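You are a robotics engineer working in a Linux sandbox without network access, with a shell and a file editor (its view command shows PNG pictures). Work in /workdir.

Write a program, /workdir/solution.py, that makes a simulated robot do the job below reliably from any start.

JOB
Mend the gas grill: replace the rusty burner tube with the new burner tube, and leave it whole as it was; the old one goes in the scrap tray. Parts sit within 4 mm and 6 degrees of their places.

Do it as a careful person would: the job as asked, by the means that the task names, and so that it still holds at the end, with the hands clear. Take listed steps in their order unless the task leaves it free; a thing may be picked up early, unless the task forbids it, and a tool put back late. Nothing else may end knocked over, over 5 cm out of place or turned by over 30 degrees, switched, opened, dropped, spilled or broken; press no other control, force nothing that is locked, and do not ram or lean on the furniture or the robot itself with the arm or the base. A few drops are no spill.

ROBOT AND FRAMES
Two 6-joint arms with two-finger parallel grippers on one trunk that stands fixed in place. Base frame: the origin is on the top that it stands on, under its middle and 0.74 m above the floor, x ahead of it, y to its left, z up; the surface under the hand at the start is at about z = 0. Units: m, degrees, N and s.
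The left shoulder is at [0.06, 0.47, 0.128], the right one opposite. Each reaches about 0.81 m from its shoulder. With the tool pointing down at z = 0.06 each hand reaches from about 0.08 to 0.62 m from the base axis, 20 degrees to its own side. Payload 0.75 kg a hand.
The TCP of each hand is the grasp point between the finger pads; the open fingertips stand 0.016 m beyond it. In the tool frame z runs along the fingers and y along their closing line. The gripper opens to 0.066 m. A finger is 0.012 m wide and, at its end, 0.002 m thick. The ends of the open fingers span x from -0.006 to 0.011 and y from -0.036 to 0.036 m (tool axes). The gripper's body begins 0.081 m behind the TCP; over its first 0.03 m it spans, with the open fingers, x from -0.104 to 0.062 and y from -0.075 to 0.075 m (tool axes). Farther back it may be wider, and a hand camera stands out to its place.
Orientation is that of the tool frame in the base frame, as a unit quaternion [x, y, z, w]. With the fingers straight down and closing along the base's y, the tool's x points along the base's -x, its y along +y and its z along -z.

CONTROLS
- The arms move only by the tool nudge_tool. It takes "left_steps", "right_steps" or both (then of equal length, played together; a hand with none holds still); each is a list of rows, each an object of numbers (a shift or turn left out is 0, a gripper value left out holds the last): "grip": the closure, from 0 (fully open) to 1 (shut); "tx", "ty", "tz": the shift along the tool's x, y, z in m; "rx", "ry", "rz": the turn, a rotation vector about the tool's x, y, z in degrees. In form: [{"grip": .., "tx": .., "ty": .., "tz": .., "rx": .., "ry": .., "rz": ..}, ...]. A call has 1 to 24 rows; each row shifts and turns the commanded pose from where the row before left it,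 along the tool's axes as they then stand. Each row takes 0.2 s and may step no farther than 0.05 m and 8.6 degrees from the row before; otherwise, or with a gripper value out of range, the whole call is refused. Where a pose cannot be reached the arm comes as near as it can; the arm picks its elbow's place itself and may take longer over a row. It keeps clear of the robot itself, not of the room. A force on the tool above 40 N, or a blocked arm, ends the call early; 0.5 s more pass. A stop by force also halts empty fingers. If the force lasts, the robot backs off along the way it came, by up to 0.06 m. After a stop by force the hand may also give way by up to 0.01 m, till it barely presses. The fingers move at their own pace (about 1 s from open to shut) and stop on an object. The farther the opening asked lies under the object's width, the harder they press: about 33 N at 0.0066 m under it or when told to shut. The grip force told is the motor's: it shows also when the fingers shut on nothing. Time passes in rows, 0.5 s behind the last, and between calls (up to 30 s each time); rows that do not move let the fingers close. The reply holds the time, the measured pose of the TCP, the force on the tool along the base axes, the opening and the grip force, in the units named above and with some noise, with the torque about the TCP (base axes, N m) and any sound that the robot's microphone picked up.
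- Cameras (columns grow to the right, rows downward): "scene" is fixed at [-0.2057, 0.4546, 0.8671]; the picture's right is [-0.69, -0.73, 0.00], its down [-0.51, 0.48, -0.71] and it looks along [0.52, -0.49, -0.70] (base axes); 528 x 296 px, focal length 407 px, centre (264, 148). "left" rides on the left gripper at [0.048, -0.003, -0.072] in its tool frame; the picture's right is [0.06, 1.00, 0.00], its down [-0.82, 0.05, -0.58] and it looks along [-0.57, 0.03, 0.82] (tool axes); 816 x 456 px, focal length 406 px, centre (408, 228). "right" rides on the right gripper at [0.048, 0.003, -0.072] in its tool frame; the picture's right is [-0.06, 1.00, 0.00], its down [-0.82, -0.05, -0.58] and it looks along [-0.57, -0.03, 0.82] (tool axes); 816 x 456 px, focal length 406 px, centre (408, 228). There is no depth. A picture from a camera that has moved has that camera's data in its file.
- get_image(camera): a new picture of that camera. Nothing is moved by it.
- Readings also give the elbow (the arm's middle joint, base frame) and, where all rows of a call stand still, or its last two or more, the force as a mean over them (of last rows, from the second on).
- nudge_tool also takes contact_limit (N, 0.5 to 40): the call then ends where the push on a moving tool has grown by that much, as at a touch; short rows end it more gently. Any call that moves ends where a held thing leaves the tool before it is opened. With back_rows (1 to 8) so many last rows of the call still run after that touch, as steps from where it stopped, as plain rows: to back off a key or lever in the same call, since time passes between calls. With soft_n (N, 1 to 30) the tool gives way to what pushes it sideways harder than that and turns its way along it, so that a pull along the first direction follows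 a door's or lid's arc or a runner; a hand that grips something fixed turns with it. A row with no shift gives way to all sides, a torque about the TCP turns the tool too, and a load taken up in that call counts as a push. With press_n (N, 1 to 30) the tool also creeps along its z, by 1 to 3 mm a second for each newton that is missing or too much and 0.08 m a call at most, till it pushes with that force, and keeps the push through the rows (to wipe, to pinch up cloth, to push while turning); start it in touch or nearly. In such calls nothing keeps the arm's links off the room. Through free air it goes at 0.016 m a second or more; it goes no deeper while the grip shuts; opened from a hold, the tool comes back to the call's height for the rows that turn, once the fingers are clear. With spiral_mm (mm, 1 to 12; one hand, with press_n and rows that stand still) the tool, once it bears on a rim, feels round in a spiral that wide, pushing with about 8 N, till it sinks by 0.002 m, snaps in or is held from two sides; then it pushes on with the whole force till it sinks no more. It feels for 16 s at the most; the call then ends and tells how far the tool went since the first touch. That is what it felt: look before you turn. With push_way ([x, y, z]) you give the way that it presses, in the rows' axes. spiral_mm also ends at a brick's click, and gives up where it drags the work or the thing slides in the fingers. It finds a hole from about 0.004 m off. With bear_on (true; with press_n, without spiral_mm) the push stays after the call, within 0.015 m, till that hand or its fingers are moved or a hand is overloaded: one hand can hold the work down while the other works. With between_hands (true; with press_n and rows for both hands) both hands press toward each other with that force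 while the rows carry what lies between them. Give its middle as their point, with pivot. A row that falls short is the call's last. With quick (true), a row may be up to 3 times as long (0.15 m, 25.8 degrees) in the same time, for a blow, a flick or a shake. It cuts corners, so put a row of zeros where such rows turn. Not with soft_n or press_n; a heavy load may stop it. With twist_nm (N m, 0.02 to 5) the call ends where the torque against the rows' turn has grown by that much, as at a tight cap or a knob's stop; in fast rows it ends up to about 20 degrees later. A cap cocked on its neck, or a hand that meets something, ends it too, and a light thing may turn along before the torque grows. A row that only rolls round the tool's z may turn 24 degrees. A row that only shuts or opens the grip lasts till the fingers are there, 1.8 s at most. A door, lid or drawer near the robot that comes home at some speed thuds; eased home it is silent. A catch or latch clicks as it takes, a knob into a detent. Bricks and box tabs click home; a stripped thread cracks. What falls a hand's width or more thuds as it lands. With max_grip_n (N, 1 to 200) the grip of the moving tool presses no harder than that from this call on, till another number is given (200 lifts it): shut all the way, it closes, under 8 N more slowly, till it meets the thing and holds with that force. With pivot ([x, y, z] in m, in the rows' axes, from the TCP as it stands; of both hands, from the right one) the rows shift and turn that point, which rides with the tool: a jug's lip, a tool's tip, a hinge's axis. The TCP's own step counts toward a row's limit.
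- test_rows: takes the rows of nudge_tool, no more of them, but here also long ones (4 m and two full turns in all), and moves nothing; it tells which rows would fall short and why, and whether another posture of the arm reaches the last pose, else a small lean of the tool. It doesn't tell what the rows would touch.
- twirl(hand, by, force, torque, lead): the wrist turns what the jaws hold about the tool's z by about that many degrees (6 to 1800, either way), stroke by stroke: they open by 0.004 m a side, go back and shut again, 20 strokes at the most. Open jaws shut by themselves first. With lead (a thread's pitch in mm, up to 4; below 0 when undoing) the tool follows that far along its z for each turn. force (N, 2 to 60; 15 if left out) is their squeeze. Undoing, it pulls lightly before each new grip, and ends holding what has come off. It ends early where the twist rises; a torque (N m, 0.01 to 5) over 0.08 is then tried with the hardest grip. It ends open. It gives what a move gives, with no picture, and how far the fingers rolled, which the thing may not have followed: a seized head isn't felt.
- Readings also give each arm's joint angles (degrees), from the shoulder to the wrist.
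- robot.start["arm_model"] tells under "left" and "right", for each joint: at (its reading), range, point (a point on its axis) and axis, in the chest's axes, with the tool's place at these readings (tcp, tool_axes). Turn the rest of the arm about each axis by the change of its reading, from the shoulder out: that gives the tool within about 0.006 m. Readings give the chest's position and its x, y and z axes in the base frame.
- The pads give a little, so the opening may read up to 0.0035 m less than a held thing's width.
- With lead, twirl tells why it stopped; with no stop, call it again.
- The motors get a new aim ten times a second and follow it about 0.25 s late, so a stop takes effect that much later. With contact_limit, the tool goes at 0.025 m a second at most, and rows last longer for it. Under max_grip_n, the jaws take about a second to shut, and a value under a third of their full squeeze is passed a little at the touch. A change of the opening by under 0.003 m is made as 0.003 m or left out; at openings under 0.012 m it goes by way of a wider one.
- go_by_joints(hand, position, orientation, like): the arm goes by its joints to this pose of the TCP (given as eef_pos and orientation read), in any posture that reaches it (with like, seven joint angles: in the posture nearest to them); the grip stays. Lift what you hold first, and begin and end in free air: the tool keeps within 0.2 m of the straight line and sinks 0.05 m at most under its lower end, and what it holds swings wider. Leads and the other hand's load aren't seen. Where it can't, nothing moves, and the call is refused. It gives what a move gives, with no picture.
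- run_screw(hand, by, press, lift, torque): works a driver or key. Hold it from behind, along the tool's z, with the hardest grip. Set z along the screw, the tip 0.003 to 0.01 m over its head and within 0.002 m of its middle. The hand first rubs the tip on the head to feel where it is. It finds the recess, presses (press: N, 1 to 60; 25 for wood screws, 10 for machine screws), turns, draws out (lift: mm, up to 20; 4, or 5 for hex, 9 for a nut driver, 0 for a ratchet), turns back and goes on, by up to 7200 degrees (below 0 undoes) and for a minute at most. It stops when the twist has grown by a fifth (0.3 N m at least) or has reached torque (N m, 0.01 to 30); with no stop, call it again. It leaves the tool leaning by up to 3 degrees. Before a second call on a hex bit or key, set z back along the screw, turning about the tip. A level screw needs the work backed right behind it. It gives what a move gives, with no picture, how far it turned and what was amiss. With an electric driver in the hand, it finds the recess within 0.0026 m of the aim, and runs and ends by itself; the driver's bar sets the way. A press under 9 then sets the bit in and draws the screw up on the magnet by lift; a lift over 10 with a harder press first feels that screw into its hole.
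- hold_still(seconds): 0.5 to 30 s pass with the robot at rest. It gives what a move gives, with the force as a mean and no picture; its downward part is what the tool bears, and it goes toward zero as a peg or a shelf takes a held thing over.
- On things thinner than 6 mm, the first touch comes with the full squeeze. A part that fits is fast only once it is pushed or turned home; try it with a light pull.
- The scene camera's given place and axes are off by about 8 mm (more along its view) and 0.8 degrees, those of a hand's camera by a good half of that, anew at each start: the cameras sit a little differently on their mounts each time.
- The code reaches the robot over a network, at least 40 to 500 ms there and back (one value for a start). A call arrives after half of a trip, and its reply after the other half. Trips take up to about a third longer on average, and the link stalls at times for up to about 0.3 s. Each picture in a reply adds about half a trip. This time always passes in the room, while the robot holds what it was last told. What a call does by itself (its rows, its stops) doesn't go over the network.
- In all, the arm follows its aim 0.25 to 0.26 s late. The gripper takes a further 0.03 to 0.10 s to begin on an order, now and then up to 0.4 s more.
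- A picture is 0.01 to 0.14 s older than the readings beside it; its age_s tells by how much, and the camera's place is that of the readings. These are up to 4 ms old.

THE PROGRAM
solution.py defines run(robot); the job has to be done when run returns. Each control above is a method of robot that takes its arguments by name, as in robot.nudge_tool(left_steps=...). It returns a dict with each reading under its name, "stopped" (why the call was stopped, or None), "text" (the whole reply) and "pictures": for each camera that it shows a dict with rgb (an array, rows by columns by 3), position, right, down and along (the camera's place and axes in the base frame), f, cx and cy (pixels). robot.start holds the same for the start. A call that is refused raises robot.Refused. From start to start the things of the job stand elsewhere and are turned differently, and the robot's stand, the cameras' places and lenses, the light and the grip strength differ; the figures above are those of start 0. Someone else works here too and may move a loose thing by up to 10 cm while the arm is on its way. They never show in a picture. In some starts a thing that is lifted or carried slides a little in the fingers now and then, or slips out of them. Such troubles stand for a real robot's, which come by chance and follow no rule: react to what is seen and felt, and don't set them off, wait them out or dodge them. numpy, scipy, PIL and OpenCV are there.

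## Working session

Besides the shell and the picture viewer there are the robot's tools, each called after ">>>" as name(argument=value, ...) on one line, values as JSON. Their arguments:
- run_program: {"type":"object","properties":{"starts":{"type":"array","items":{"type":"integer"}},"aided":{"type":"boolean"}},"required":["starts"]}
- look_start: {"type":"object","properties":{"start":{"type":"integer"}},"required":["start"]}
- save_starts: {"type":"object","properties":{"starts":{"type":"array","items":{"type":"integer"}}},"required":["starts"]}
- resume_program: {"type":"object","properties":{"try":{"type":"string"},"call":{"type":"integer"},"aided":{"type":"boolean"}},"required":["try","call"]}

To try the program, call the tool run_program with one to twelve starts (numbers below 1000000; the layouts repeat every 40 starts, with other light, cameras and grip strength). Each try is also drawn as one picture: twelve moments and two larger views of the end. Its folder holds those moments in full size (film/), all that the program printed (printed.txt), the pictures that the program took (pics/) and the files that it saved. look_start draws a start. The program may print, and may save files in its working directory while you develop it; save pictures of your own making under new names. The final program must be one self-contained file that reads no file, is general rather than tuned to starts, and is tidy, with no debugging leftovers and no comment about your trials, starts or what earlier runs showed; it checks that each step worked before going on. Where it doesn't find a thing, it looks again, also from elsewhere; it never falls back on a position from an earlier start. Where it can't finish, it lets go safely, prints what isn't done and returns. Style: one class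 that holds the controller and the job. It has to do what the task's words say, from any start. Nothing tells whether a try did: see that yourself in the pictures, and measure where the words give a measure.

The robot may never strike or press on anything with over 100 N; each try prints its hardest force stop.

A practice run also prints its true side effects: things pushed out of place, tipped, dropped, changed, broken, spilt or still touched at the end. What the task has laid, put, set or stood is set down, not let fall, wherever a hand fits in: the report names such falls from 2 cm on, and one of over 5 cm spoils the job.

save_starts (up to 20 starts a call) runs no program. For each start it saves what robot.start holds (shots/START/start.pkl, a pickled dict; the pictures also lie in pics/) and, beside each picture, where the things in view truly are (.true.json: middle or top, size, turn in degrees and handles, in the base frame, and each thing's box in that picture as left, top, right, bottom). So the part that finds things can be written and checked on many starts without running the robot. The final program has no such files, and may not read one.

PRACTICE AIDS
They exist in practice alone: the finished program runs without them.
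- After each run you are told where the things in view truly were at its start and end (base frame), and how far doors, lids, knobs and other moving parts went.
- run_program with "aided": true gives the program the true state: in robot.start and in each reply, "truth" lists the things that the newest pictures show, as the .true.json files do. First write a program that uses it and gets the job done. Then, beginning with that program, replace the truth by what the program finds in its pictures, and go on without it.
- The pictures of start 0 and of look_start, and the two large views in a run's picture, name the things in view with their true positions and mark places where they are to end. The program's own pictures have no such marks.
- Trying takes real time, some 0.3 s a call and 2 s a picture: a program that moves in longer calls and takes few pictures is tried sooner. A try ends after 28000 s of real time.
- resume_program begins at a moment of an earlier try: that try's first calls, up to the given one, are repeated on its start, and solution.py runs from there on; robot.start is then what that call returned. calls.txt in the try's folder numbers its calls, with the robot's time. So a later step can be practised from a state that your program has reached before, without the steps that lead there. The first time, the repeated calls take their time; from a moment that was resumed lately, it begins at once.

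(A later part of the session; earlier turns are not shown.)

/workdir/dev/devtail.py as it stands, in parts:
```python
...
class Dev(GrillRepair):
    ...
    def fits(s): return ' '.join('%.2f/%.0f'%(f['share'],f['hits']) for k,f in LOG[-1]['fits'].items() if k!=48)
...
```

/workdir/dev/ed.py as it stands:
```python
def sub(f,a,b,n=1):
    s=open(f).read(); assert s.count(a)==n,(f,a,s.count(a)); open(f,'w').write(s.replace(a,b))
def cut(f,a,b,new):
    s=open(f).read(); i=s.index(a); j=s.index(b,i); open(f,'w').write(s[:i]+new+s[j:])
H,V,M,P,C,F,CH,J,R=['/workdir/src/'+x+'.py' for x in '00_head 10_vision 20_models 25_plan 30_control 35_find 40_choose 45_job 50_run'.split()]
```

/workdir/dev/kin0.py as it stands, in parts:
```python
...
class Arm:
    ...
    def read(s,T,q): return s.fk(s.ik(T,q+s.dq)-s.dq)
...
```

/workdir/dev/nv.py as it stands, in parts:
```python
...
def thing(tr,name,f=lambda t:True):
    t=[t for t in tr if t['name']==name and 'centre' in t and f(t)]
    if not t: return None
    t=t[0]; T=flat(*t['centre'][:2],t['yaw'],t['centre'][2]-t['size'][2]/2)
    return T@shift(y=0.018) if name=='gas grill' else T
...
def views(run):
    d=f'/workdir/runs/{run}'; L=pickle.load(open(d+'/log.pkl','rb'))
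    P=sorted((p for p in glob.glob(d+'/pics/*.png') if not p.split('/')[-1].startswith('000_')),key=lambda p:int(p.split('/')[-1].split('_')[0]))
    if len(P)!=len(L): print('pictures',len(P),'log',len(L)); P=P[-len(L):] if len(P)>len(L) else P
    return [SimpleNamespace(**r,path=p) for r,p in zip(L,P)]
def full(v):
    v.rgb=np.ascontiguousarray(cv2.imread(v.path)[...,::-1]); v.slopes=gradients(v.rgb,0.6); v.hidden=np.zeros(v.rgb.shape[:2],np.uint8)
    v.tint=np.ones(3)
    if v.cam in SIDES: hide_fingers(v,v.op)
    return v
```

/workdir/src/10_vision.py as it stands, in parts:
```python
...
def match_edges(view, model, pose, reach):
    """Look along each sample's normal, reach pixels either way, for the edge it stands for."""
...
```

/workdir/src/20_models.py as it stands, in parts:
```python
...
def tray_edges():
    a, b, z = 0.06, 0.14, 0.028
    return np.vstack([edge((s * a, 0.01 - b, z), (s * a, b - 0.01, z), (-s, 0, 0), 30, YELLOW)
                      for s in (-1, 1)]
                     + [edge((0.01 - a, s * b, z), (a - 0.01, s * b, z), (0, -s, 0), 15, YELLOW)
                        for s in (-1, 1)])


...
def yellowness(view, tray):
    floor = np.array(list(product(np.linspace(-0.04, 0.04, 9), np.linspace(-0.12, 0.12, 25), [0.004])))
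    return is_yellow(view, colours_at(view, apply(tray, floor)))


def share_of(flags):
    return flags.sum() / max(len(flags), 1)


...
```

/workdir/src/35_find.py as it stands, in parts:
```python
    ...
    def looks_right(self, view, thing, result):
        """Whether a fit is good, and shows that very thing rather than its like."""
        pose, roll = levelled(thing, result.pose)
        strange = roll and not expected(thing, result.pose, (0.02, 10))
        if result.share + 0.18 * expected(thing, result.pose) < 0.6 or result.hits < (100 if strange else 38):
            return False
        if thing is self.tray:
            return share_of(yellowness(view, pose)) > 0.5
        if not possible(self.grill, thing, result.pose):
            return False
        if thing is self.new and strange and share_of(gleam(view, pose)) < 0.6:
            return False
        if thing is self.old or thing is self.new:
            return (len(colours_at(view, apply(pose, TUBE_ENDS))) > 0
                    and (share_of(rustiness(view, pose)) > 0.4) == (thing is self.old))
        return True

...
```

```bash
cd /workdir && sed -n 135,310p src/45_job.py
```

```text
        return any(self.carry(part, arc(arm, self.tool(arm), self.above(part, goal, part.aloft)))
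                   for _ in range(2))

    def set_down(self, part, goal):
        """Lower the part onto the table or into the tray; return whether it got there."""
        arm = part.way.arm
        if not self.carry(part, self.shaft(part, goal, part.aloft, None, 0.015)):
            return False
        self.see_in_hand(part)
        lowest = raised(goal, sag(part, rolled(part.roll)) - 0.001)
        self.glide(arm, lowest @ part.grasp, 0.003, touching=True)
        part.pose = self.tool(arm) @ inv(part.grasp)
        return part.pose[2, 3] < lowest[2, 3] + 0.013

    def slide_in(self, part, goal):
        """Lower the grate into its pocket; return whether it sits.

        Where it lands on a wall, it is pushed toward its low side, which the other wall stops.
        """
        arm, aim = part.way.arm, np.zeros(3)
        for _ in range(5):
            for rise in (part.entry, 0.015, 0.011, -0.001):
                self.glide(arm, shift(*aim) @ raised(goal, rise) @ part.grasp, 0.002, touching=rise < 0)
            for pushes_left in (2, 1, 0):
                seated, height = self.feels_seated(part, goal), part.pose[2, 3] - goal[2, 3]
                if seated and height < 0.0025:
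                    return True
                lean = (part.pose[:3, 2] - goal[:3, 2]) * (1, 1, 0)
                downhill = lean / (norm(lean) + 0.001)
                if not (pushes_left and part.seen and height < 0.006 and sits(part, goal, 0.012, 0.012)):
                    break
                pressed = raised(self.tool(arm), -height - 0.001)
                self.carry(part, [shift(*downhill * push) @ pressed for push in PUSH], True)
            aim += 0.0015 * downhill
            self.glide(arm, raised(self.tool(arm), STRAIGHT_RISE))
            if not self.well_held(part):
                break
        return False

    def fit_in(self, part, goal):
        """Lower the part onto its supports, feeling round for them; return whether it sits."""
        arm = part.way.arm
        circle = [shift(0.003 * np.cos(a), 0.003 * np.sin(a)) for a in np.linspace(0, 4 * np.pi, 19)]
        for x, y in ((0, 0), (0, 0.002), (0, -0.002), (0.002, 0), (-0.002, 0)):
            if not self.settle(arm, goal @ shift(x, y, part.entry) @ part.grasp, 0.0007, 0.002):
                break
            self.glide(arm, goal @ shift(x, y, -0.003) @ part.grasp, 0.002, touching=True)
            if self.feels_seated(part, goal):
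                return True
            self.carry(part, raised(goal, -0.004) @ np.array(circle + [shift()] * 2) @ part.grasp, True)
            if self.feels_seated(part, goal):
                return True
            self.glide(arm, raised(self.tool(arm), STRAIGHT_RISE))
            if not self.well_held(part):
                break
        self.check_hold(part)
        return False

    def feels_seated(self, part, goal):
        self.check_hold(part)
        self.see_in_hand(part)
        return part.seen and sits(part, goal, 0.0055)

    def well_held(self, part):
        self.check_hold(part)
        self.see_in_hand(part)
        return part.seen and part.skew < MOST_SKEW

    def seat(self, part, goal):
        """From above its seat, lower the part into it; return whether it may be let go."""
        self.settle(part.way.arm, self.above(part, goal, part.aloft), 0.001, 0.003)
        return (self.carry(part, self.shaft(part, goal, part.aloft, None, STRAIGHT_RISE))
                and self.well_held(part)
                and (self.slide_in if part is self.grate else self.fit_in)(part, goal))

    def lay_down(self, part):
        """From above the goal of its way, lower the part to it; return whether it rests there."""
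        view, goal = self.see_in_hand(part), part.way.goal
        if part.way.place == SEAT:
            self.grill_seen = self.grill_stays(view) and part.skew < MOST_SKEW and self.seat(part, goal)
            return self.grill_seen
        if part.way.place == TRAY:
            self.tray.seen = self.tray_stays(view) and self.set_down(part, goal)
            return self.tray.seen
        return self.set_down(part, goal)

    def put(self, part):
        """Carry the held part to the goal of its way and set it there, or else on the table."""
        self.turn_over(part, part.way.turn)
        for _ in range(4):
            if self.bring_over(part, part.way.goal) and self.lay_down(part):
                return
            if part.way.place in (TABLE, UPRIGHT):
                self.bare &= footprints([(part.way.goal, part.size)]) == 0
            part.pose = self.tool(part.way.arm) @ inv(part.aloft)
            if part.pose[2, 3] < CARRY_HEIGHT - 0.008:
                self.carry(part, self.shaft(part, part.pose, part.aloft, 0))
            self.turn_over(part, -part.way.turn)
            self.shun(part)
            part.way = self.plan_retreat(part)
        raise Stuck(f"the {part.name} cannot be set down")

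    # ------------------------------------------------------------ the job

    def lies_at(self, part, place):
        if place == SEAT:
            return not part.roll and sits(part, self.grill @ part.seat, 0.0035)
        if place == TRAY:
            return all(over(self.tray.pose, self.tray.size, shift(*corner))
                       for corner in apply(part.pose, part.corners)) and part.pose[2, 3] < 0.012
        return part.pose[2, 3] < 0.02 and not self.in_grill(part.pose)

    def move(self, part):
        """Take the part along its way, and look where it has got to."""
        arm = part.way.arm
        if not self.take(part):
            return
        try:
            if part.way.place == ASIDE:
                self.drag(part)
            elif self.lift(part):
                self.put(part)
                if part.way.place == UPRIGHT:
                    self.tip(part)
        except Lost as loss:
            part.pose, part.seen = self.tool(arm) @ inv(part.grasp), False
            self.withdraw(part)
            fall = loss.args[0] @ inv(part.grasp)
            part.pose = fall if norm(fall[:2, 3] - part.lay[:2, 3]) > 0.03 else part.lay
        else:
            self.withdraw(part)
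            part.roll = resting(part)
            self.recognise(self.look(arm), part, part.pose[:3, 3], 0.12)
        self.tray.seen &= not over(self.tray.pose, self.tray.size, part.pose)

    def bring(self, part, place):
        """Move a part until it is seen to lie in its place."""
        for _ in range(18):
            if not self.grill_seen:
                self.search_grill()
            for thing in (self.tray, part):
                if not thing.seen:
                    self.search(thing)
            if self.lies_at(part, place):
                return
            part.way = self.choose(part, place)
            if part.way.cost > IMPOSSIBLE:
                raise Stuck(f"no arm can bring the {part.name} to the {place}")
            self.move(part)
        raise Stuck(f"the {part.name} does not get to the {place}")

    def mend(self):
        for arm in self.arms:
            self.fold(arm)
        self.survey(self.calibrate())
        while self.todo:
            part, place = self.todo[0]
            if place == TRAY and self.in_grill(part.pose) and self.plan(part, TRAY).cost > 7:
                # The way to the tray is cramped; there is more room once the new tube is in.
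                self.todo[:2] = (part, TABLE), self.todo[1], (part, TRAY)
            else:
                self.bring(part, place)
                self.todo.pop(0)

    def stand_clear(self):
        """Put back what a hand still holds, or lower it where it is, and draw both arms in."""
        for part in self.parts:
            if part.held is not None:
                arm = part.way.arm
                with suppress(Lost):
                    if not (self.bring_over(part, part.lay) and self.set_down(part, part.lay)):
                        height = apply(self.tool(arm) @ part.held, part.corners)[:, 2].min()
                        self.glide(arm, raised(self.tool(arm), -height), touching=True)
                part.pose = self.tool(arm) @ inv(part.grasp)
                self.withdraw(part)
        for arm in self.arms:
```

```bash
cd /workdir && python - <<'E'
exec(open('/workdir/dev/ed.py').read())
sub(F,'''            return share_of(yellowness(view, pose)) > 0.5
''','''            ends = match_edges(view, thing.edges[TRAY_SIDE_SAMPLES * 2:], pose, 2)[2]
            return share_of(yellowness(view, pose)) > 0.5 and ends.sum() >= 5
''')
E
grep -n "edges" src/20_models.py src/30_control.py src/50_run.py | head -20; sed -n 1,60p src/00_head.py
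```

```text
src/20_models.py:9:def rim_edges():
src/20_models.py:15:def grate_edges(fine=False):
src/20_models.py:30:def shield_edges():
src/20_models.py:60:def tube_edges():
src/20_models.py:99:def finger_edges(opening):
src/20_models.py:118:def tray_edges():
src/20_models.py:184:    return SimpleNamespace(name="scrap tray", edges=tray_edges(), rough=tray_edges(), period=0, tips=180,
src/20_models.py:207:    part.rough = facts.get("rough", part.edges[::2])
src/20_models.py:217:    return make_part(bar_grip(0.012), name="grate", edges=grate_edges(fine=True), rough=grate_edges()[::2],
src/20_models.py:226:    edges, underside = shield_edges(), shield_underside()
src/20_models.py:227:    return make_part(rail_grip(), name="heat shield", edges=edges, underside=underside,
src/20_models.py:228:                     sketch=np.vstack([edges, underside[underside[:, 2] == 0]]), size=(0.028, 0.113, 0.026),
src/20_models.py:239:    edges = tube_edges()
src/20_models.py:240:    return make_part(tube_grip(), name=name, edges=edges, rough=rough, size=(0.014, 0.11, 0.026),
src/20_models.py:241:                     sketch=np.vstack([rough[::3], edges[edges[:, CHANNEL] == EITHER][::8]]),
src/20_models.py:290:    return [max((fit(view, thing.edges, pose, pose, (0.002, 0.003, 0.002, 1, 2, 1),
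src/20_models.py:339:def edges_of(thing, pose):
src/20_models.py:340:    return getattr(thing, "underside", thing.edges) if pose[2, 2] < 0 else thing.edges
src/20_models.py:348:    edges = edges_of(thing, pose)
src/20_models.py:350:        first = best_fit(view, edges, pose, frame, sigma, reaches_for(view, pose, 0.002), 4)
"""Replace the rusty burner tube of a gas grill with two arms and their hand cameras.

Poses are 4 x 4 matrices in the base frame, lengths are metres, angles are degrees.
"""
from contextlib import suppress
from itertools import product
from types import SimpleNamespace

import cv2
import numpy as np
from numpy.linalg import inv, norm
from scipy.optimize import least_squares
from scipy.spatial.transform import Rotation


# ---------------------------------------------------------------- geometry

def shift(x=0.0, y=0.0, z=0.0):
    """A translation; the arguments may be arrays."""
    x, y, z = np.broadcast_arrays(x, y, z)
    pose = np.tile(np.eye(4), x.shape + (1, 1))
    pose[..., :3, 3] = np.stack([x, y, z], -1)
    return pose


def turn(axis, angle):
    """A rotation about "x", "y" or "z"; the angle may be an array."""
    angle = np.radians(angle)
    i, j = {"x": (1, 2), "y": (2, 0), "z": (0, 1)}[axis]
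    pose = np.tile(np.eye(4), np.shape(angle) + (1, 1))
    pose[..., i, i] = pose[..., j, j] = np.cos(angle)
    pose[..., j, i] = np.sin(angle)
    pose[..., i, j] = -np.sin(angle)
    return pose


def from_vector(v):
    """The pose with translation v[:3] and rotation vector v[3:] in radians."""
    pose = shift(*v[:3])
    pose[:3, :3] = cv2.Rodrigues(np.array(v[3:], float))[0]
    return pose


def to_vector(pose):
    return np.r_[pose[:3, 3], Rotation.from_matrix(pose[:3, :3]).as_rotvec()]


def apply(pose, points):
    return points @ np.swapaxes(pose[..., :3, :3], -1, -2) + pose[..., None, :3, 3]


def gap(a, b):
    """Distance and angle between two poses."""
    v = to_vector(inv(a) @ b)
    return norm(v[:3]), np.degrees(norm(v[3:]))


def wrapped(angle):
    return (angle + 180) % 360 - 180
```

```bash
cd /workdir && python - <<'E'
exec(open('/workdir/dev/ed.py').read())
sub(F,'''            ends = match_edges(view, thing.edges[TRAY_SIDE_SAMPLES * 2:], pose, 2)[2]
            return share_of(yellowness(view, pose)) > 0.5 and ends.sum() >= 5
''','''            ends = thing.edges[np.abs(thing.edges[:, 1]) > 0.135]
            return share_of(yellowness(view, pose)) > 0.5 and match_edges(view, ends, pose, 2)[2].sum() >= 5
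''')
E
cd dev && cat > q3.py <<'E'
from nv import *
E_=tray_edges(); ends=E_[np.abs(E_[:,1])>0.135]; print(len(ends))
V=views('048_start189')
for i,v in enumerate(V):
    f=v.fits.get(len(E_))
    if f is None: continue
    full(v)
    t=[t for t in v.truth or [] if t['name']=='scrap tray' and 'centre' in t]
    print(i,v.cam,round(f['share'],2),f['hits'],f['pose'][:3,3],match_edges(v,ends,f['pose'],2)[2].sum(), t[0]['centre'] if t else None)
E
python q3.py
```

```text
30
11 right 0.51 45.87876221277776 [0.34 0.08 0.02] 3 [0.35, -0.485, 0.014]
12 right 0.9 37.83961434289529 [ 0.36 -0.48  0.  ] 0 [0.35, -0.485, 0.014]
39 right 0.88 17.600373841149715 [ 0.42 -0.48  0.  ] 0 [0.35, -0.485, 0.014]
44 right 0.98 57.55887443898935 [ 0.35 -0.48  0.  ] 15 [0.35, -0.485, 0.014]
49 right 0.99 21.811753838889757 [ 0.35 -0.48  0.  ] 0 [0.35, -0.485, 0.014]
52 right 0.97 68.23463566041195 [ 0.35 -0.48  0.  ] 15 [0.35, -0.485, 0.014]
```

```bash
cd /workdir && cat src/*.py > solution.py && awk 'length>110' solution.py | wc -l && wc -l solution.py && python -c "import ast;ast.parse(open('solution.py').read())" && python -m pyflakes solution.py 2>&1 | head; cp solution.py dev/final_050.py
```

```text
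0
2001 solution.py
python3.13: No module named pyflakes
```

>>> run_program(starts=[197,198,199,200,201,202,203,204,205,206,207,208], aided=false)

```text
start 197: the program ran to its end; ended at 620 s after 281 calls; force stops 0; side effects: none; picture: runs/050_start197/film.png
truly, at the start (base frame, m): gas grill middle [0.3, 0.066, 0.064], turned -117.0 degrees; burner tube middle [0.358, 0.13, 0.058], turned -117.0 degrees; heat shield middle [0.355, 0.132, 0.088], turned -117.0 degrees; grill grate middle [0.355, 0.132, 0.116], turned -117.0 degrees; burner tube middle [0.363, -0.226, 0.013], turned -88.0 degrees; heat shield middle [0.278, -0.017, 0.088], turned -117.0 degrees; grill grate middle [0.278, -0.017, 0.116], turned -117.0 degrees; rusty burner tube middle [0.281, -0.019, 0.058], turned -117.0 degrees; scrap tray top [0.35, -0.335, 0.004], turned -90.0 degrees; scrap tray middle [0.35, -0.335, 0.014], turned -90.0 degrees
truly, at the end (base frame, m): gas grill middle [0.3, 0.066, 0.064], turned -117.0 degrees; burner tube middle [0.358, 0.13, 0.058], turned -117.0 degrees; heat shield middle [0.355, 0.132, 0.088], turned -117.0 degrees; grill grate middle [0.355, 0.132, 0.116], turned -117.0 degrees; burner tube middle [0.282, -0.019, 0.058], turned -117.0 degrees; heat shield middle [0.278, -0.016, 0.088], turned -117.0 degrees; grill grate middle [0.278, -0.02, 0.116], turned -117.0 degrees; rusty burner tube middle [0.35, -0.328, 0.017], turned -90.0 degrees; scrap tray top [0.35, -0.335, 0.004], turned -90.0 degrees; scrap tray middle [0.35, -0.335, 0.014], turned -90.0 degrees

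start 198: the program ran to its end; ended at 861 s after 390 calls; force stops 0; side effects: none; picture: runs/050_start198/film.png
truly, at the start (base frame, m): gas grill middle [0.361, 0.085, 0.064], turned -59.0 degrees; burner tube middle [0.337, 0.169, 0.058], turned -59.0 degrees; heat shield middle [0.333, 0.167, 0.088], turned -59.0 degrees; grill grate middle [0.333, 0.167, 0.116], turned -59.0 degrees; burner tube middle [0.35, -0.248, 0.013], turned -74.0 degrees; heat shield middle [0.419, 0.022, 0.088], turned -59.0 degrees; grill grate middle [0.419, 0.022, 0.116], turned -59.0 degrees; rusty burner tube middle [0.423, 0.024, 0.058], turned -59.0 degrees; scrap tray top [0.35, -0.435, 0.004], turned -90.0 degrees; scrap tray middle [0.35, -0.435, 0.014], turned -90.0 degrees
truly, at the end (base frame, m): gas grill middle [0.361, 0.085, 0.064], turned -59.0 degrees; burner tube middle [0.337, 0.169, 0.058], turned -59.0 degrees; heat shield middle [0.333, 0.167, 0.088], turned -59.0 degrees; grill grate middle [0.333, 0.167, 0.116], turned -59.0 degrees; burner tube middle [0.422, 0.024, 0.058], turned -59.0 degrees; heat shield middle [0.42, 0.024, 0.088], turned -59.0 degrees; grill grate middle [0.42, 0.023, 0.116], turned -59.0 degrees; rusty burner tube middle [0.346, -0.435, 0.016], turned -90.0 degrees; scrap tray top [0.35, -0.435, 0.004], turned -90.0 degrees; scrap tray middle [0.35, -0.435, 0.014], turned -90.0 degrees; leaflet middle [0.68, -0.453, 0.133], turned -94.0 degrees

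start 199: the program ran to its end; ended at 509 s after 284 calls; force stops 0; side effects: none; picture: runs/050_start199/film.png
truly, at the start (base frame, m): gas grill middle [0.287, 0.061, 0.064], turned -59.0 degrees; burner tube middle [0.262, 0.145, 0.058], turned -59.0 degrees; heat shield middle [0.259, 0.143, 0.088], turned -59.0 degrees; grill grate middle [0.259, 0.143, 0.116], turned -59.0 degrees; burner tube middle [0.302, -0.278, 0.013], turned 86.0 degrees; heat shield middle [0.346, -0.001, 0.088], turned -59.0 degrees; grill grate middle [0.346, -0.001, 0.116], turned -59.0 degrees; rusty burner tube middle [0.349, 0.001, 0.058], turned -59.0 degrees; scrap tray top [0.331, -0.454, 0.004], turned -93.0 degrees; scrap tray middle [0.331, -0.454, 0.014], turned -93.0 degrees
truly, at the end (base frame, m): gas grill middle [0.287, 0.061, 0.064], turned -59.0 degrees; burner tube middle [0.262, 0.145, 0.058], turned -59.0 degrees; heat shield middle [0.259, 0.143, 0.088], turned -59.0 degrees; grill grate middle [0.259, 0.143, 0.116], turned -59.0 degrees; burner tube middle [0.35, 0.002, 0.058], turned -59.0 degrees; heat shield middle [0.345, 0.0, 0.088], turned -59.0 degrees; grill grate middle [0.345, -0.003, 0.116], turned -59.0 degrees; rusty burner tube middle [0.33, -0.455, 0.017], turned -95.0 degrees; scrap tray top [0.331, -0.454, 0.004], turned -93.0 degrees; scrap tray middle [0.331, -0.454, 0.014], turned -93.0 degrees; leaflet middle [0.62, -0.466, 0.133], turned -93.0 degrees

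start 200: the program ran to its end; ended at 588 s after 287 calls; force stops 0; side effects: none; picture: runs/050_start200/film.png
truly, at the start (base frame, m): gas grill middle [0.329, 0.112, 0.064], turned -136.0 degrees; burner tube middle [0.405, 0.155, 0.058], turned -136.0 degrees; heat shield middle [0.402, 0.158, 0.088], turned -136.0 degrees; grill grate middle [0.402, 0.158, 0.116], turned -136.0 degrees; burner tube middle [0.338, -0.185, 0.013], turned 87.0 degrees; heat shield middle [0.282, 0.04, 0.088], turned -136.0 degrees; grill grate middle [0.282, 0.04, 0.116], turned -136.0 degrees; rusty burner tube middle [0.285, 0.038, 0.058], turned -136.0 degrees; leaflet middle [0.585, -0.489, 0.133], turned -82.0 degrees; scrap tray middle [0.267, -0.344, 0.014], turned -98.0 degrees
truly, at the end (base frame, m): gas grill middle [0.329, 0.112, 0.064], turned -136.0 degrees; burner tube middle [0.405, 0.155, 0.058], turned -136.0 degrees; heat shield middle [0.402, 0.158, 0.088], turned -136.0 degrees; grill grate middle [0.402, 0.158, 0.116], turned -136.0 degrees; burner tube middle [0.285, 0.038, 0.058], turned -136.0 degrees; heat shield middle [0.282, 0.039, 0.088], turned -135.0 degrees; grill grate middle [0.281, 0.039, 0.116], turned -136.0 degrees; rusty burner tube middle [0.271, -0.341, 0.017], turned 83.0 degrees; scrap tray top [0.267, -0.344, 0.004], turned -97.0 degrees; scrap tray middle [0.267, -0.344, 0.014], turned -97.0 degrees; leaflet middle [0.585, -0.489, 0.133], turned -82.0 degrees

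start 201: the program ran to its end; ended at 867 s after 376 calls; force stops 0; side effects: none; picture: runs/050_start201/film.png
truly, at the start (base frame, m): gas grill middle [0.228, 0.184, 0.064], turned -82.0 degrees; burner tube middle [0.238, 0.27, 0.058], turned -82.0 degrees; heat shield middle [0.234, 0.269, 0.088], turned -82.0 degrees; grill grate middle [0.234, 0.269, 0.116], turned -82.0 degrees; burner tube middle [0.193, -0.117, 0.013], turned -96.0 degrees; heat shield middle [0.258, 0.103, 0.088], turned -82.0 degrees; grill grate middle [0.258, 0.103, 0.116], turned -82.0 degrees; rusty burner tube middle [0.262, 0.104, 0.058], turned -82.0 degrees; scrap tray top [0.3, -0.285, 0.004], turned -90.0 degrees; scrap tray middle [0.3, -0.285, 0.014], turned -90.0 degrees
truly, at the end (base frame, m): gas grill middle [0.228, 0.184, 0.064], turned -82.0 degrees; burner tube middle [0.238, 0.27, 0.058], turned -82.0 degrees; heat shield middle [0.234, 0.269, 0.088], turned -82.0 degrees; grill grate middle [0.234, 0.269, 0.116], turned -82.0 degrees; burner tube middle [0.262, 0.104, 0.058], turned -82.0 degrees; heat shield middle [0.259, 0.103, 0.088], turned -82.0 degrees; grill grate middle [0.258, 0.102, 0.116], turned -81.0 degrees; rusty burner tube middle [0.298, -0.283, 0.017], turned -90.0 degrees; scrap tray top [0.3, -0.285, 0.004], turned -90.0 degrees; scrap tray middle [0.3, -0.285, 0.014], turned -90.0 degrees; leaflet middle [0.615, -0.297, 0.133], turned -100.0 degrees

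start 202: the program ran to its end; ended at 694 s after 346 calls; force stops 0; side effects: none; picture: runs/050_start202/film.png
truly, at the start (base frame, m): gas grill middle [0.355, 0.182, 0.064], turned -85.0 degrees; burner tube middle [0.37, 0.267, 0.058], turned -85.0 degrees; heat shield middle [0.366, 0.267, 0.088], turned -85.0 degrees; grill grate middle [0.366, 0.267, 0.116], turned -85.0 degrees; burner tube middle [0.305, -0.112, 0.013], turned -76.0 degrees; heat shield middle [0.38, 0.1, 0.088], turned -85.0 degrees; grill grate middle [0.38, 0.1, 0.116], turned -85.0 degrees; rusty burner tube middle [0.384, 0.1, 0.058], turned -85.0 degrees; scrap tray top [0.35, -0.285, 0.004], turned -90.0 degrees; scrap tray middle [0.35, -0.285, 0.014], turned -90.0 degrees
truly, at the end (base frame, m): gas grill middle [0.355, 0.182, 0.064], turned -85.0 degrees; burner tube middle [0.37, 0.267, 0.058], turned -85.0 degrees; heat shield middle [0.366, 0.267, 0.088], turned -85.0 degrees; grill grate middle [0.366, 0.267, 0.116], turned -85.0 degrees; burner tube middle [0.385, 0.1, 0.058], turned -85.0 degrees; heat shield middle [0.381, 0.1, 0.088], turned -85.0 degrees; grill grate middle [0.379, 0.1, 0.116], turned -86.0 degrees; rusty burner tube middle [0.347, -0.282, 0.017], turned -90.0 degrees; scrap tray top [0.35, -0.285, 0.004], turned -90.0 degrees; scrap tray middle [0.35, -0.285, 0.014], turned -90.0 degrees

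start 203: the program ran to its end; ended at 581 s after 298 calls; force stops 0; side effects: none; picture: runs/050_start203/film.png
truly, at the start (base frame, m): gas grill middle [0.227, 0.067, 0.064], turned -89.0 degrees; burner tube middle [0.248, 0.151, 0.058], turned -89.0 degrees; heat shield middle [0.244, 0.151, 0.088], turned -89.0 degrees; grill grate middle [0.244, 0.151, 0.116], turned -89.0 degrees; burner tube middle [0.505, -0.117, 0.013], turned 39.0 degrees; heat shield middle [0.247, -0.017, 0.088], turned -89.0 degrees; grill grate middle [0.247, -0.017, 0.116], turned -89.0 degrees; rusty burner tube middle [0.251, -0.017, 0.058], turned -89.0 degrees; scrap tray top [0.351, -0.357, 0.004], turned 99.0 degrees; scrap tray middle [0.351, -0.357, 0.014], turned 99.0 degrees
truly, at the end (base frame, m): gas grill middle [0.227, 0.067, 0.064], turned -89.0 degrees; burner tube middle [0.248, 0.151, 0.058], turned -89.0 degrees; heat shield middle [0.244, 0.151, 0.088], turned -89.0 degrees; grill grate middle [0.244, 0.151, 0.116], turned -89.0 degrees; heat shield middle [0.246, -0.016, 0.088], turned -89.0 degrees; grill grate middle [0.248, -0.017, 0.116], turned -89.0 degrees; rusty burner tube middle [0.35, -0.357, 0.017], turned -81.0 degrees; scrap tray top [0.351, -0.357, 0.004], turned 99.0 degrees; scrap tray middle [0.351, -0.357, 0.014], turned 99.0 degrees; leaflet middle [0.624, -0.461, 0.133], turned -91.0 degrees

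start 204: the program ran to its end; ended at 783 s after 381 calls; force stops 0; side effects: none; picture: runs/050_start204/film.png
truly, at the start (base frame, m): gas grill middle [0.382, 0.055, 0.064], turned -67.0 degrees; burner tube middle [0.37, 0.141, 0.058], turned -67.0 degrees; heat shield middle [0.366, 0.139, 0.088], turned -67.0 degrees; grill grate middle [0.366, 0.139, 0.116], turned -67.0 degrees; burner tube middle [0.409, -0.239, 0.013], turned 80.0 degrees; heat shield middle [0.432, -0.015, 0.088], turned -67.0 degrees; grill grate middle [0.432, -0.015, 0.116], turned -67.0 degrees; rusty burner tube middle [0.436, -0.014, 0.058], turned -67.0 degrees; scrap tray top [0.35, -0.435, 0.004], turned -90.0 degrees; scrap tray middle [0.35, -0.435, 0.014], turned -90.0 degrees; leaflet middle [0.638, -0.428, 0.133], turned -91.0 degrees
truly, at the end (base frame, m): gas grill middle [0.382, 0.055, 0.064], turned -67.0 degrees; heat shield middle [0.366, 0.139, 0.088], turned -67.0 degrees; grill grate middle [0.367, 0.14, 0.116], turned -67.0 degrees; heat shield middle [0.432, -0.015, 0.088], turned -67.0 degrees; grill grate middle [0.434, -0.015, 0.116], turned -67.0 degrees; rusty burner tube middle [0.349, -0.431, 0.017], turned -90.0 degrees; scrap tray top [0.35, -0.435, 0.004], turned -90.0 degrees; scrap tray middle [0.35, -0.435, 0.014], turned -90.0 degrees; leaflet middle [0.638, -0.428, 0.133], turned -91.0 degrees

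start 205: the program ran to its end; ended at 769 s after 370 calls; force stops 0; side effects: none; picture: runs/050_start205/film.png
truly, at the start (base frame, m): gas grill middle [0.355, 0.163, 0.064], turned -47.0 degrees; burner tube middle [0.314, 0.24, 0.058], turned -47.0 degrees; heat shield middle [0.311, 0.237, 0.088], turned -47.0 degrees; grill grate middle [0.311, 0.237, 0.116], turned -47.0 degrees; burner tube middle [0.365, -0.171, 0.013], turned -82.0 degrees; heat shield middle [0.425, 0.114, 0.088], turned -47.0 degrees; grill grate middle [0.425, 0.114, 0.116], turned -47.0 degrees; rusty burner tube middle [0.428, 0.116, 0.058], turned -47.0 degrees; scrap tray top [0.35, -0.335, 0.004], turned -90.0 degrees; scrap tray middle [0.35, -0.335, 0.014], turned -90.0 degrees
truly, at the end (base frame, m): gas grill middle [0.355, 0.163, 0.064], turned -47.0 degrees; burner tube middle [0.428, 0.116, 0.058], turned -47.0 degrees; heat shield middle [0.423, 0.113, 0.088], turned -47.0 degrees; grill grate middle [0.425, 0.114, 0.116], turned -47.0 degrees; rusty burner tube middle [0.346, -0.331, 0.017], turned 91.0 degrees; scrap tray top [0.35, -0.335, 0.004], turned -90.0 degrees; scrap tray middle [0.35, -0.335, 0.014], turned -90.0 degrees; leaflet middle [0.659, -0.414, 0.133], turned -84.0 degrees

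start 206: the program ran to its end; ended at 508 s after 282 calls; force stops 0; side effects: none; picture: runs/050_start206/film.png
truly, at the start (base frame, m): gas grill middle [0.274, 0.021, 0.064], turned -115.0 degrees; burner tube middle [0.329, 0.088, 0.058], turned -115.0 degrees; heat shield middle [0.325, 0.09, 0.088], turned -115.0 degrees; grill grate middle [0.325, 0.09, 0.116], turned -115.0 degrees; burner tube middle [0.41, -0.292, 0.013], turned 88.0 degrees; heat shield middle [0.255, -0.063, 0.088], turned -115.0 degrees; grill grate middle [0.255, -0.063, 0.116], turned -115.0 degrees; rusty burner tube middle [0.259, -0.064, 0.058], turned -115.0 degrees; scrap tray top [0.35, -0.385, 0.004], turned -90.0 degrees; scrap tray middle [0.35, -0.385, 0.014], turned -90.0 degrees; leaflet middle [0.684, -0.431, 0.133], turned -90.0 degrees
truly, at the end (base frame, m): gas grill middle [0.274, 0.021, 0.064], turned -115.0 degrees; burner tube middle [0.329, 0.088, 0.058], turned -115.0 degrees; heat shield middle [0.325, 0.09, 0.088], turned -115.0 degrees; grill grate middle [0.325, 0.09, 0.116], turned -115.0 degrees; burner tube middle [0.259, -0.064, 0.058], turned -115.0 degrees; heat shield middle [0.255, -0.061, 0.088], turned -115.0 degrees; grill grate middle [0.256, -0.064, 0.116], turned -115.0 degrees; rusty burner tube middle [0.346, -0.383, 0.017], turned -90.0 degrees; scrap tray top [0.35, -0.385, 0.004], turned -90.0 degrees; scrap tray middle [0.35, -0.385, 0.014], turned -90.0 degrees

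start 207: the program ran to its end; ended at 951 s after 454 calls; force stops 0; side effects: none; picture: runs/050_start207/film.png
truly, at the start (base frame, m): gas grill middle [0.388, 0.238, 0.064], turned -43.0 degrees; burner tube middle [0.341, 0.311, 0.058], turned -43.0 degrees; heat shield middle [0.338, 0.309, 0.088], turned -43.0 degrees; grill grate middle [0.338, 0.308, 0.116], turned -43.0 degrees; burner tube middle [0.302, -0.114, 0.013], turned 113.0 degrees; heat shield middle [0.462, 0.195, 0.088], turned -43.0 degrees; grill grate middle [0.462, 0.195, 0.116], turned -43.0 degrees; rusty burner tube middle [0.465, 0.198, 0.058], turned -43.0 degrees; scrap tray top [0.35, -0.285, 0.004], turned -90.0 degrees; scrap tray middle [0.35, -0.285, 0.014], turned -90.0 degrees
truly, at the end (base frame, m): gas grill middle [0.388, 0.238, 0.064], turned -43.0 degrees; heat shield middle [0.338, 0.308, 0.088], turned -43.0 degrees; grill grate middle [0.338, 0.308, 0.116], turned -43.0 degrees; burner tube middle [0.465, 0.197, 0.058], turned -43.0 degrees; heat shield middle [0.463, 0.194, 0.088], turned -43.0 degrees; grill grate middle [0.462, 0.195, 0.116], turned -42.0 degrees; rusty burner tube middle [0.349, -0.285, 0.017], turned -89.0 degrees; scrap tray top [0.35, -0.285, 0.004], turned -90.0 degrees; scrap tray middle [0.35, -0.285, 0.014], turned -90.0 degrees

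start 208: the program ran to its end; ended at 589 s after 296 calls; force stops 0; side effects: none; picture: runs/050_start208/film.png
truly, at the start (base frame, m): gas grill middle [0.426, 0.098, 0.064], turned -126.0 degrees; burner tube middle [0.493, 0.153, 0.058], turned -126.0 degrees; heat shield middle [0.49, 0.155, 0.088], turned -126.0 degrees; grill grate middle [0.49, 0.155, 0.116], turned -126.0 degrees; burner tube middle [0.336, -0.248, 0.013], turned 88.0 degrees; heat shield middle [0.391, 0.019, 0.088], turned -126.0 degrees; grill grate middle [0.391, 0.019, 0.116], turned -126.0 degrees; rusty burner tube middle [0.394, 0.017, 0.058], turned -126.0 degrees; scrap tray top [0.293, -0.35, 0.004], turned -93.0 degrees; scrap tray middle [0.293, -0.35, 0.014], turned -93.0 degrees; leaflet middle [0.7, -0.401, 0.133], turned -90.0 degrees
truly, at the end (base frame, m): gas grill middle [0.426, 0.098, 0.064], turned -126.0 degrees; heat shield middle [0.49, 0.155, 0.088], turned -126.0 degrees; grill grate middle [0.49, 0.155, 0.116], turned -126.0 degrees; burner tube middle [0.395, 0.017, 0.058], turned -126.0 degrees; heat shield middle [0.391, 0.02, 0.088], turned -126.0 degrees; grill grate middle [0.391, 0.021, 0.116], turned -126.0 degrees; rusty burner tube middle [0.3, -0.349, 0.017], turned -93.0 degrees; scrap tray top [0.293, -0.35, 0.004], turned -93.0 degrees; scrap tray middle [0.293, -0.35, 0.014], turned -93.0 degrees
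```

```bash
cd /workdir && cmp solution.py dev/final_050.py && echo same; for s in $(seq 197 208); do echo "== $s"; cat runs/050_start$s/printed.txt; done; ls runs/050_start203 runs/050_start203/film; ls runs/050_start203/pics | tail -30
```

```text
same
== 197
== 198
== 199
== 200
== 201
== 202
== 203
== 204
== 205
== 206
== 207
== 208
runs/050_start203:
calls.txt
film
film.png
pics
printed.txt
solution.py

runs/050_start203/film:
00_0s.png
01_19s.png
02_51s.png
03_78s.png
04_103s.png
05_141s.png
06_191s.png
07_241s.png
08_300s.png
09_376s.png
10_493s.png
11_581s.png
270_right.json
270_right.png
276_right.json
276_right.png
282_left.json
282_left.png
285_left.json
285_left.png
290_left.json
290_left.png
294_left.json
294_left.png
299_left.json
299_left.png
304_left.json
304_left.png
311_left.json
311_left.png
314_left.json
314_left.png
320_left.json
320_left.png
323_left.json
323_left.png
330_left.json
330_left.png
333_left.json
333_left.png
339_left.json
339_left.png
```

View /workdir/runs/050_start203/film.png

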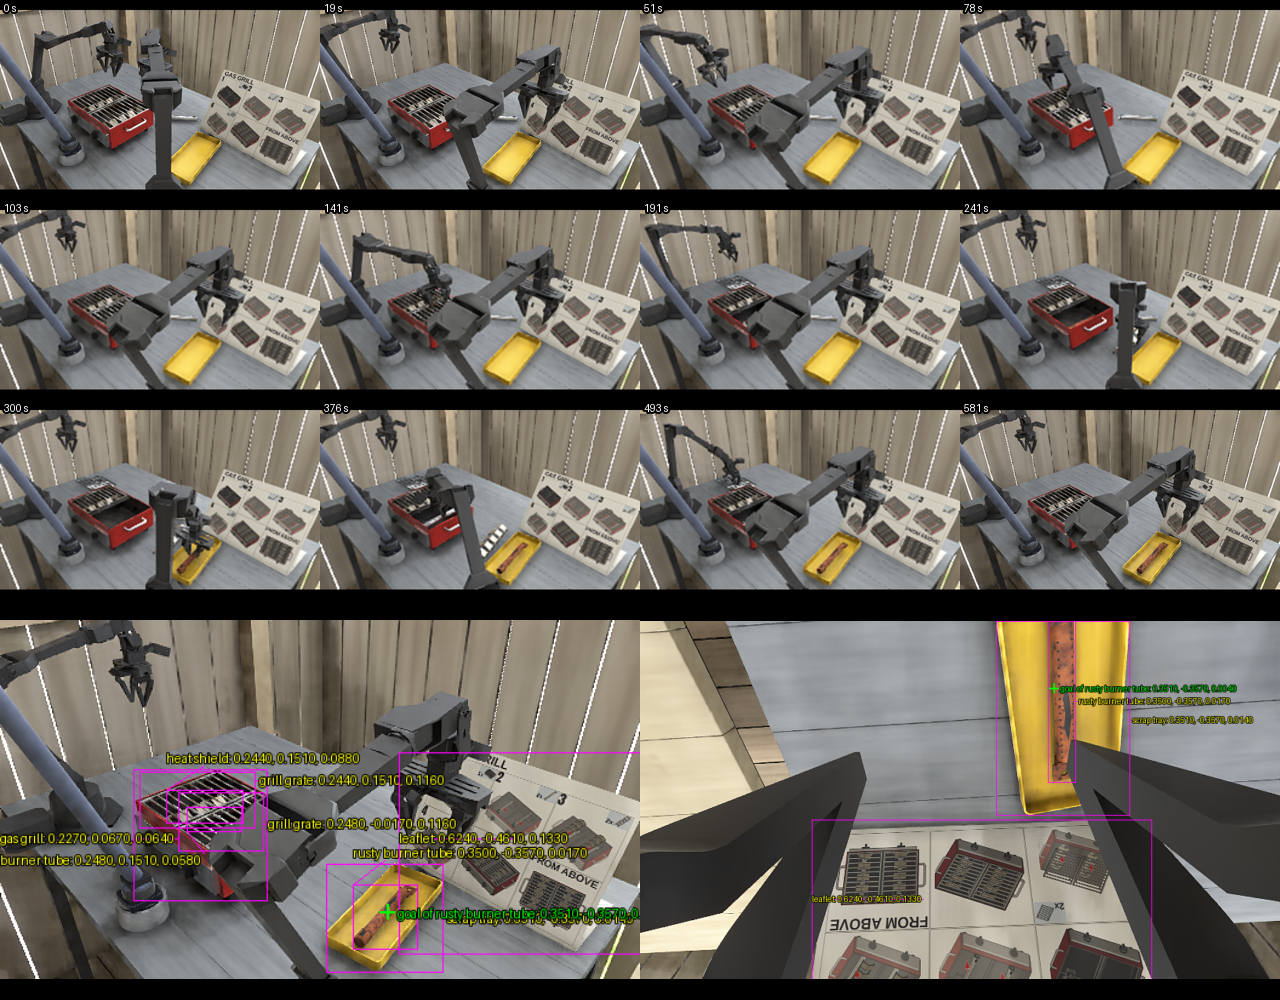

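View /workdir/runs/050_start204/film.png

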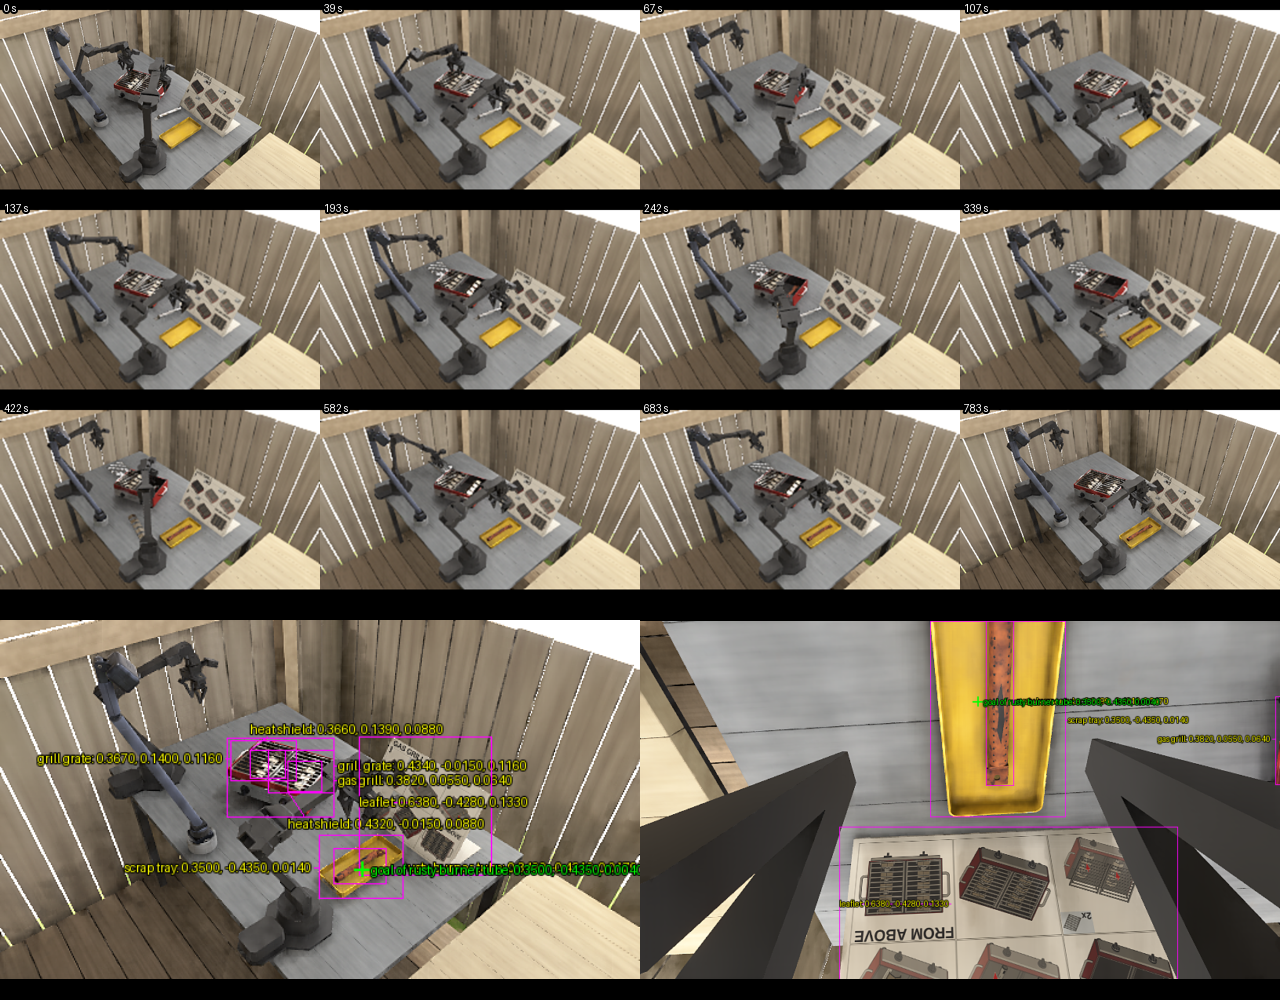

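```bash
cd /workdir && head -c 1500 runs/050_start203/calls.txt; echo; for s in $(seq 197 208); do echo "== $s $(grep -ciE 'thud' runs/050_start$s/calls.txt) $(grep -ciE 'left the|leaves|slip|lost' runs/050_start$s/calls.txt)"; done; cat runs/050_start*/calls.txt | sed -E 's/[-0-9.]+//g' | cut -c1-60 | sort | uniq -c | sort -rn | head -30; ls runs/050_start203/pics/*.png | xargs -n1 basename | tr '\n' ' '; echo; ls runs/050_start204/pics/*.png | xargs -n1 basename | tr '\n' ' '
```

```text
1 3.7 s nudge_tool
2 7.1 s nudge_tool
3 12.4 s nudge_tool
4 14.0 s nudge_tool
5 14.1 s get_image
6 16.3 s hold_still
7 17.9 s nudge_tool
8 18.0 s get_image
9 19.3 s get_image
10 20.9 s hold_still
11 22.8 s nudge_tool
12 28.0 s nudge_tool
13 28.1 s get_image
14 30.0 s hold_still
15 34.3 s nudge_tool
16 34.4 s get_image
17 36.3 s hold_still
18 40.1 s nudge_tool
19 43.7 s nudge_tool
20 43.9 s get_image
21 45.7 s hold_still
22 50.8 s nudge_tool
23 50.9 s get_image
24 52.8 s hold_still
25 58.3 s nudge_tool
26 62.1 s nudge_tool
27 65.9 s nudge_tool
28 66.0 s get_image
29 68.2 s hold_still
30 71.0 s nudge_tool
31 71.1 s get_image
32 73.2 s hold_still
33 77.7 s nudge_tool
34 77.8 s get_image
35 79.7 s hold_still
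36 83.5 s nudge_tool
37 83.6 s get_image
38 85.7 s hold_still
39 90.8 s nudge_tool
40 91.0 s get_image
41 92.2 s hold_still
42 95.2 s nudge_tool
43 95.3 s get_image
44 96.5 s hold_still
45 99.5 s nudge_tool
46 99.6 s get_image
47 100.8 s hold_still
48 103.1 s nudge_tool
49 107.7 s nudge_tool
50 107.8 s get_image
51 109.0 s hold_still
52 112.0 s nudge_tool
53 112.2 s get_image
54 113.4 s hold_still
55 116.4 s nudge_tool
56 116.5 s get_image
57 130.9 s hold_still
58 136.1 s nudge_tool
59 141.3 s nudge_tool
60 141.4 s get_image
61 143.2 s nudge_tool
62 144.8 s nudge_tool
63 144.9 s get_image
64 147.1 s hold_still
65 148.3 s nudge_tool
66 150.5 s nudge_tool
67 152.2 s nudge_tool
68 152.4 s get_image
69 153.7 s hold_still
70 156.1 s nudge_tool
71 156.2 s get_image
72 157.5 s hold_
== 197 0 0
== 198 0 0
== 199 0 0
== 200 0 0
== 201 0 0
== 202 0 0
== 203 0 0
== 204 0 0
== 205 0 0
== 206 0 0
== 207 0 0
== 208 0 0
   2355   s nudge_tool
    897   s get_image
    793   s hold_still
000_left.png 000_right.png 000_scene.png 007_left.png 011_right.png 012_scene.png 017_left.png 021_left.png 026_left.png 031_left.png 038_right.png 042_right.png 046_right.png 050_right.png 054_right.png 057_right.png 061_right.png 066_left.png 070_left.png 074_left.png 080_left.png 083_left.png 089_left.png 092_left.png 101_left.png 104_left.png 112_left.png 119_right.png 122_right.png 128_right.png 131_right.png 136_right.png 139_right.png 147_right.png 150_right.png 154_right.png 160_right.png 168_right.png 174_right.png 177_right.png 185_right.png 188_right.png 193_right.png 196_right.png 208_right.png 211_right.png 218_right.png 223_right.png 232_right.png 239_right.png 243_right.png 246_right.png 252_right.png 255_right.png 259_right.png 266_right.png 270_right.png 276_right.png 282_left.png 285_left.png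 290_left.png 294_left.png 299_left.png 304_left.png 311_left.png 314_left.png 320_left.png 323_left.png 330_left.png 333_left.png 339_left.png 
000_left.png 000_right.png 000_scene.png 007_left.png 010_right.png 011_scene.png 017_left.png 021_left.png 027_left.png 031_left.png 039_right.png 043_right.png 047_right.png 051_right.png 056_right.png 060_right.png 063_right.png 069_left.png 072_left.png 076_left.png 083_left.png 087_left.png 094_left.png 097_left.png 103_left.png 107_left.png 115_left.png 122_right.png 125_right.png 137_right.png 140_right.png 147_right.png 150_right.png 158_right.png 163_right.png 166_right.png 172_right.png 180_right.png 186_right.png 190_right.png 197_right.png 201_right.png 205_right.png 209_right.png 214_right.png 218_right.png 223_right.png 229_right.png 238_right.png 245_right.png 249_right.png 252_right.png 260_right.png 263_right.png 270_right.png 276_right.png 282_right.png 289_right.png 294_left.png 297_left.png 304_left.png 308_left.png 314_left.png 319_left.png 322_left.png 330_left.png 334_left.png 339_left.png 342_left.png 347_left.png 355_left.png 359_left.png 362_left.png 368_left.png 378_left.png 381_left.png 384_left.png 397_left.png 402_left.png 407_left.png 412_left.png 418_left.png 422_left.png 428_left.png 
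```

```bash
cd /workdir && grep -n "def check_hold" -A22 src/*.py; grep -n "def take" -A40 src/45_job.py; grep -n "Lost" src/*.py; cat src/50_run.py; sed -n 310,340p src/45_job.py
```

```text
src/45_job.py:98:    def check_hold(self, part):
src/45_job.py-99-        if not self.holds(part):
src/45_job.py-100-            raise Lost(self.tool(part.way.arm))
src/45_job.py-101-
src/45_job.py-102-    def carry(self, part, poses, touching=False):
src/45_job.py-103-        """Follow poses with the held part; a loss is felt only a few steps after it."""
src/45_job.py-104-        arrived = self.follow(part.way.arm, poses, touching)
src/45_job.py-105-        if not self.holds(part):
src/45_job.py-106-            reached = norm((np.array(poses) - self.tool(part.way.arm))[:, :3, 3], axis=1).argmin()
src/45_job.py-107-            raise Lost(poses[max(reached - 3, 0)])
src/45_job.py-108-        return arrived
src/45_job.py-109-
src/45_job.py-110-    # ------------------------------------------------------------ putting a part down
src/45_job.py-111-
src/45_job.py-112-    def drag(self, part):
src/45_job.py-113-        arm = part.way.arm
src/45_job.py-114-        self.glide(arm, raised(part.way.goal, 0.001) @ part.grasp, touching=True)
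src/45_job.py-115-        part.pose = self.tool(arm) @ part.held
src/45_job.py-116-
src/45_job.py-117-    @staticmethod
src/45_job.py-118-    def turn_over(part, angle):
src/45_job.py-119-        """From here on, handle the held part as rolled by that angle."""
src/45_job.py-120-        part.roll = wrapped(part.roll + angle)
51:    def take(self, part):
52-        """Go to the part, looking at it from high and from low, and grip it; tell if that worked."""
53-        arm, grasp = part.way.arm, part.way.grasp
54-        self.make_room(arm)
55-        if not self.swing(arm, self.above(part, part.pose, grasp)):
56-            self.shun(part)
57-            return False
58-        if not self.still_there(part):
59-            return False
60-        self.set_opening(arm, part.spread)
61-        way_up = self.approach(part, grasp, STRAIGHT_RISE)
62-        arrived = self.follow(arm, self.approach(part, grasp, None, STRAIGHT_RISE))
63-        if arrived and not self.still_there(part):
64-            self.follow(arm, way_up)
65-            self.set_opening(arm, FULL_OPENING)
66-            return False
67-        if arrived and self.grip(part):
68-            return True
69-        self.shun(part)
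70-        self.withdraw(part)
71-        return False
72-
73-    def lift(self, part):
74-        """Raise the gripped part to the carrying height, or lower it again if it catches; tell which."""
75-        self.see_in_hand(part)
76-        part.lay = part.pose
77-        if part.untouched and sits(part, self.grill @ part.seat, 0.004, 0.0055):
78-            for user in (self.old, self.new) if part is self.old else (part,):
79-                user.seat = inv(self.grill) @ raised(flattened(part.lay), part.lay[2, 3])
80-        part.untouched = False
81-        arm, grasp = part.way.arm, inv(part.held)
82-        stages = part.stages if self.in_grill(part.lay) else ()
83-        if (all(self.settle(arm, raised(part.lay, rise) @ grasp, 0.001, 0.003) for rise in stages)
84-                and self.carry(part, self.shaft(part, part.lay, grasp, max(stages, default=0)))):
85-            self.see_in_hand(part)
86-            self.settle(arm, self.above(part, part.lay, part.aloft), 0.003, 0.003)
87-            self.check_hold(part)
88-            return True
89-        self.check_hold(part)
90-        self.shun(part)
91-        self.glide(arm, part.lay @ grasp, touching=True)
src/30_control.py:11:class Lost(Exception):
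src/45_job.py:100:            raise Lost(self.tool(part.way.arm))
src/45_job.py:107:            raise Lost(poses[max(reached - 3, 0)])
src/45_job.py:259:        except Lost as loss:
src/45_job.py:304:                with suppress(Lost):
def run(robot):
    job = GrillRepair(robot)
    try:
        job.mend()
    except (Stuck, robot.Refused, np.linalg.LinAlgError) as trouble:
        print(f"Stopped: {trouble}.")
        print("Not done:", ", ".join(f"{part.name} to the {place}" for part, place in job.todo))
    with suppress(robot.Refused):
        job.stand_clear()
        for arm in self.arms:
            self.fold(arm)
```

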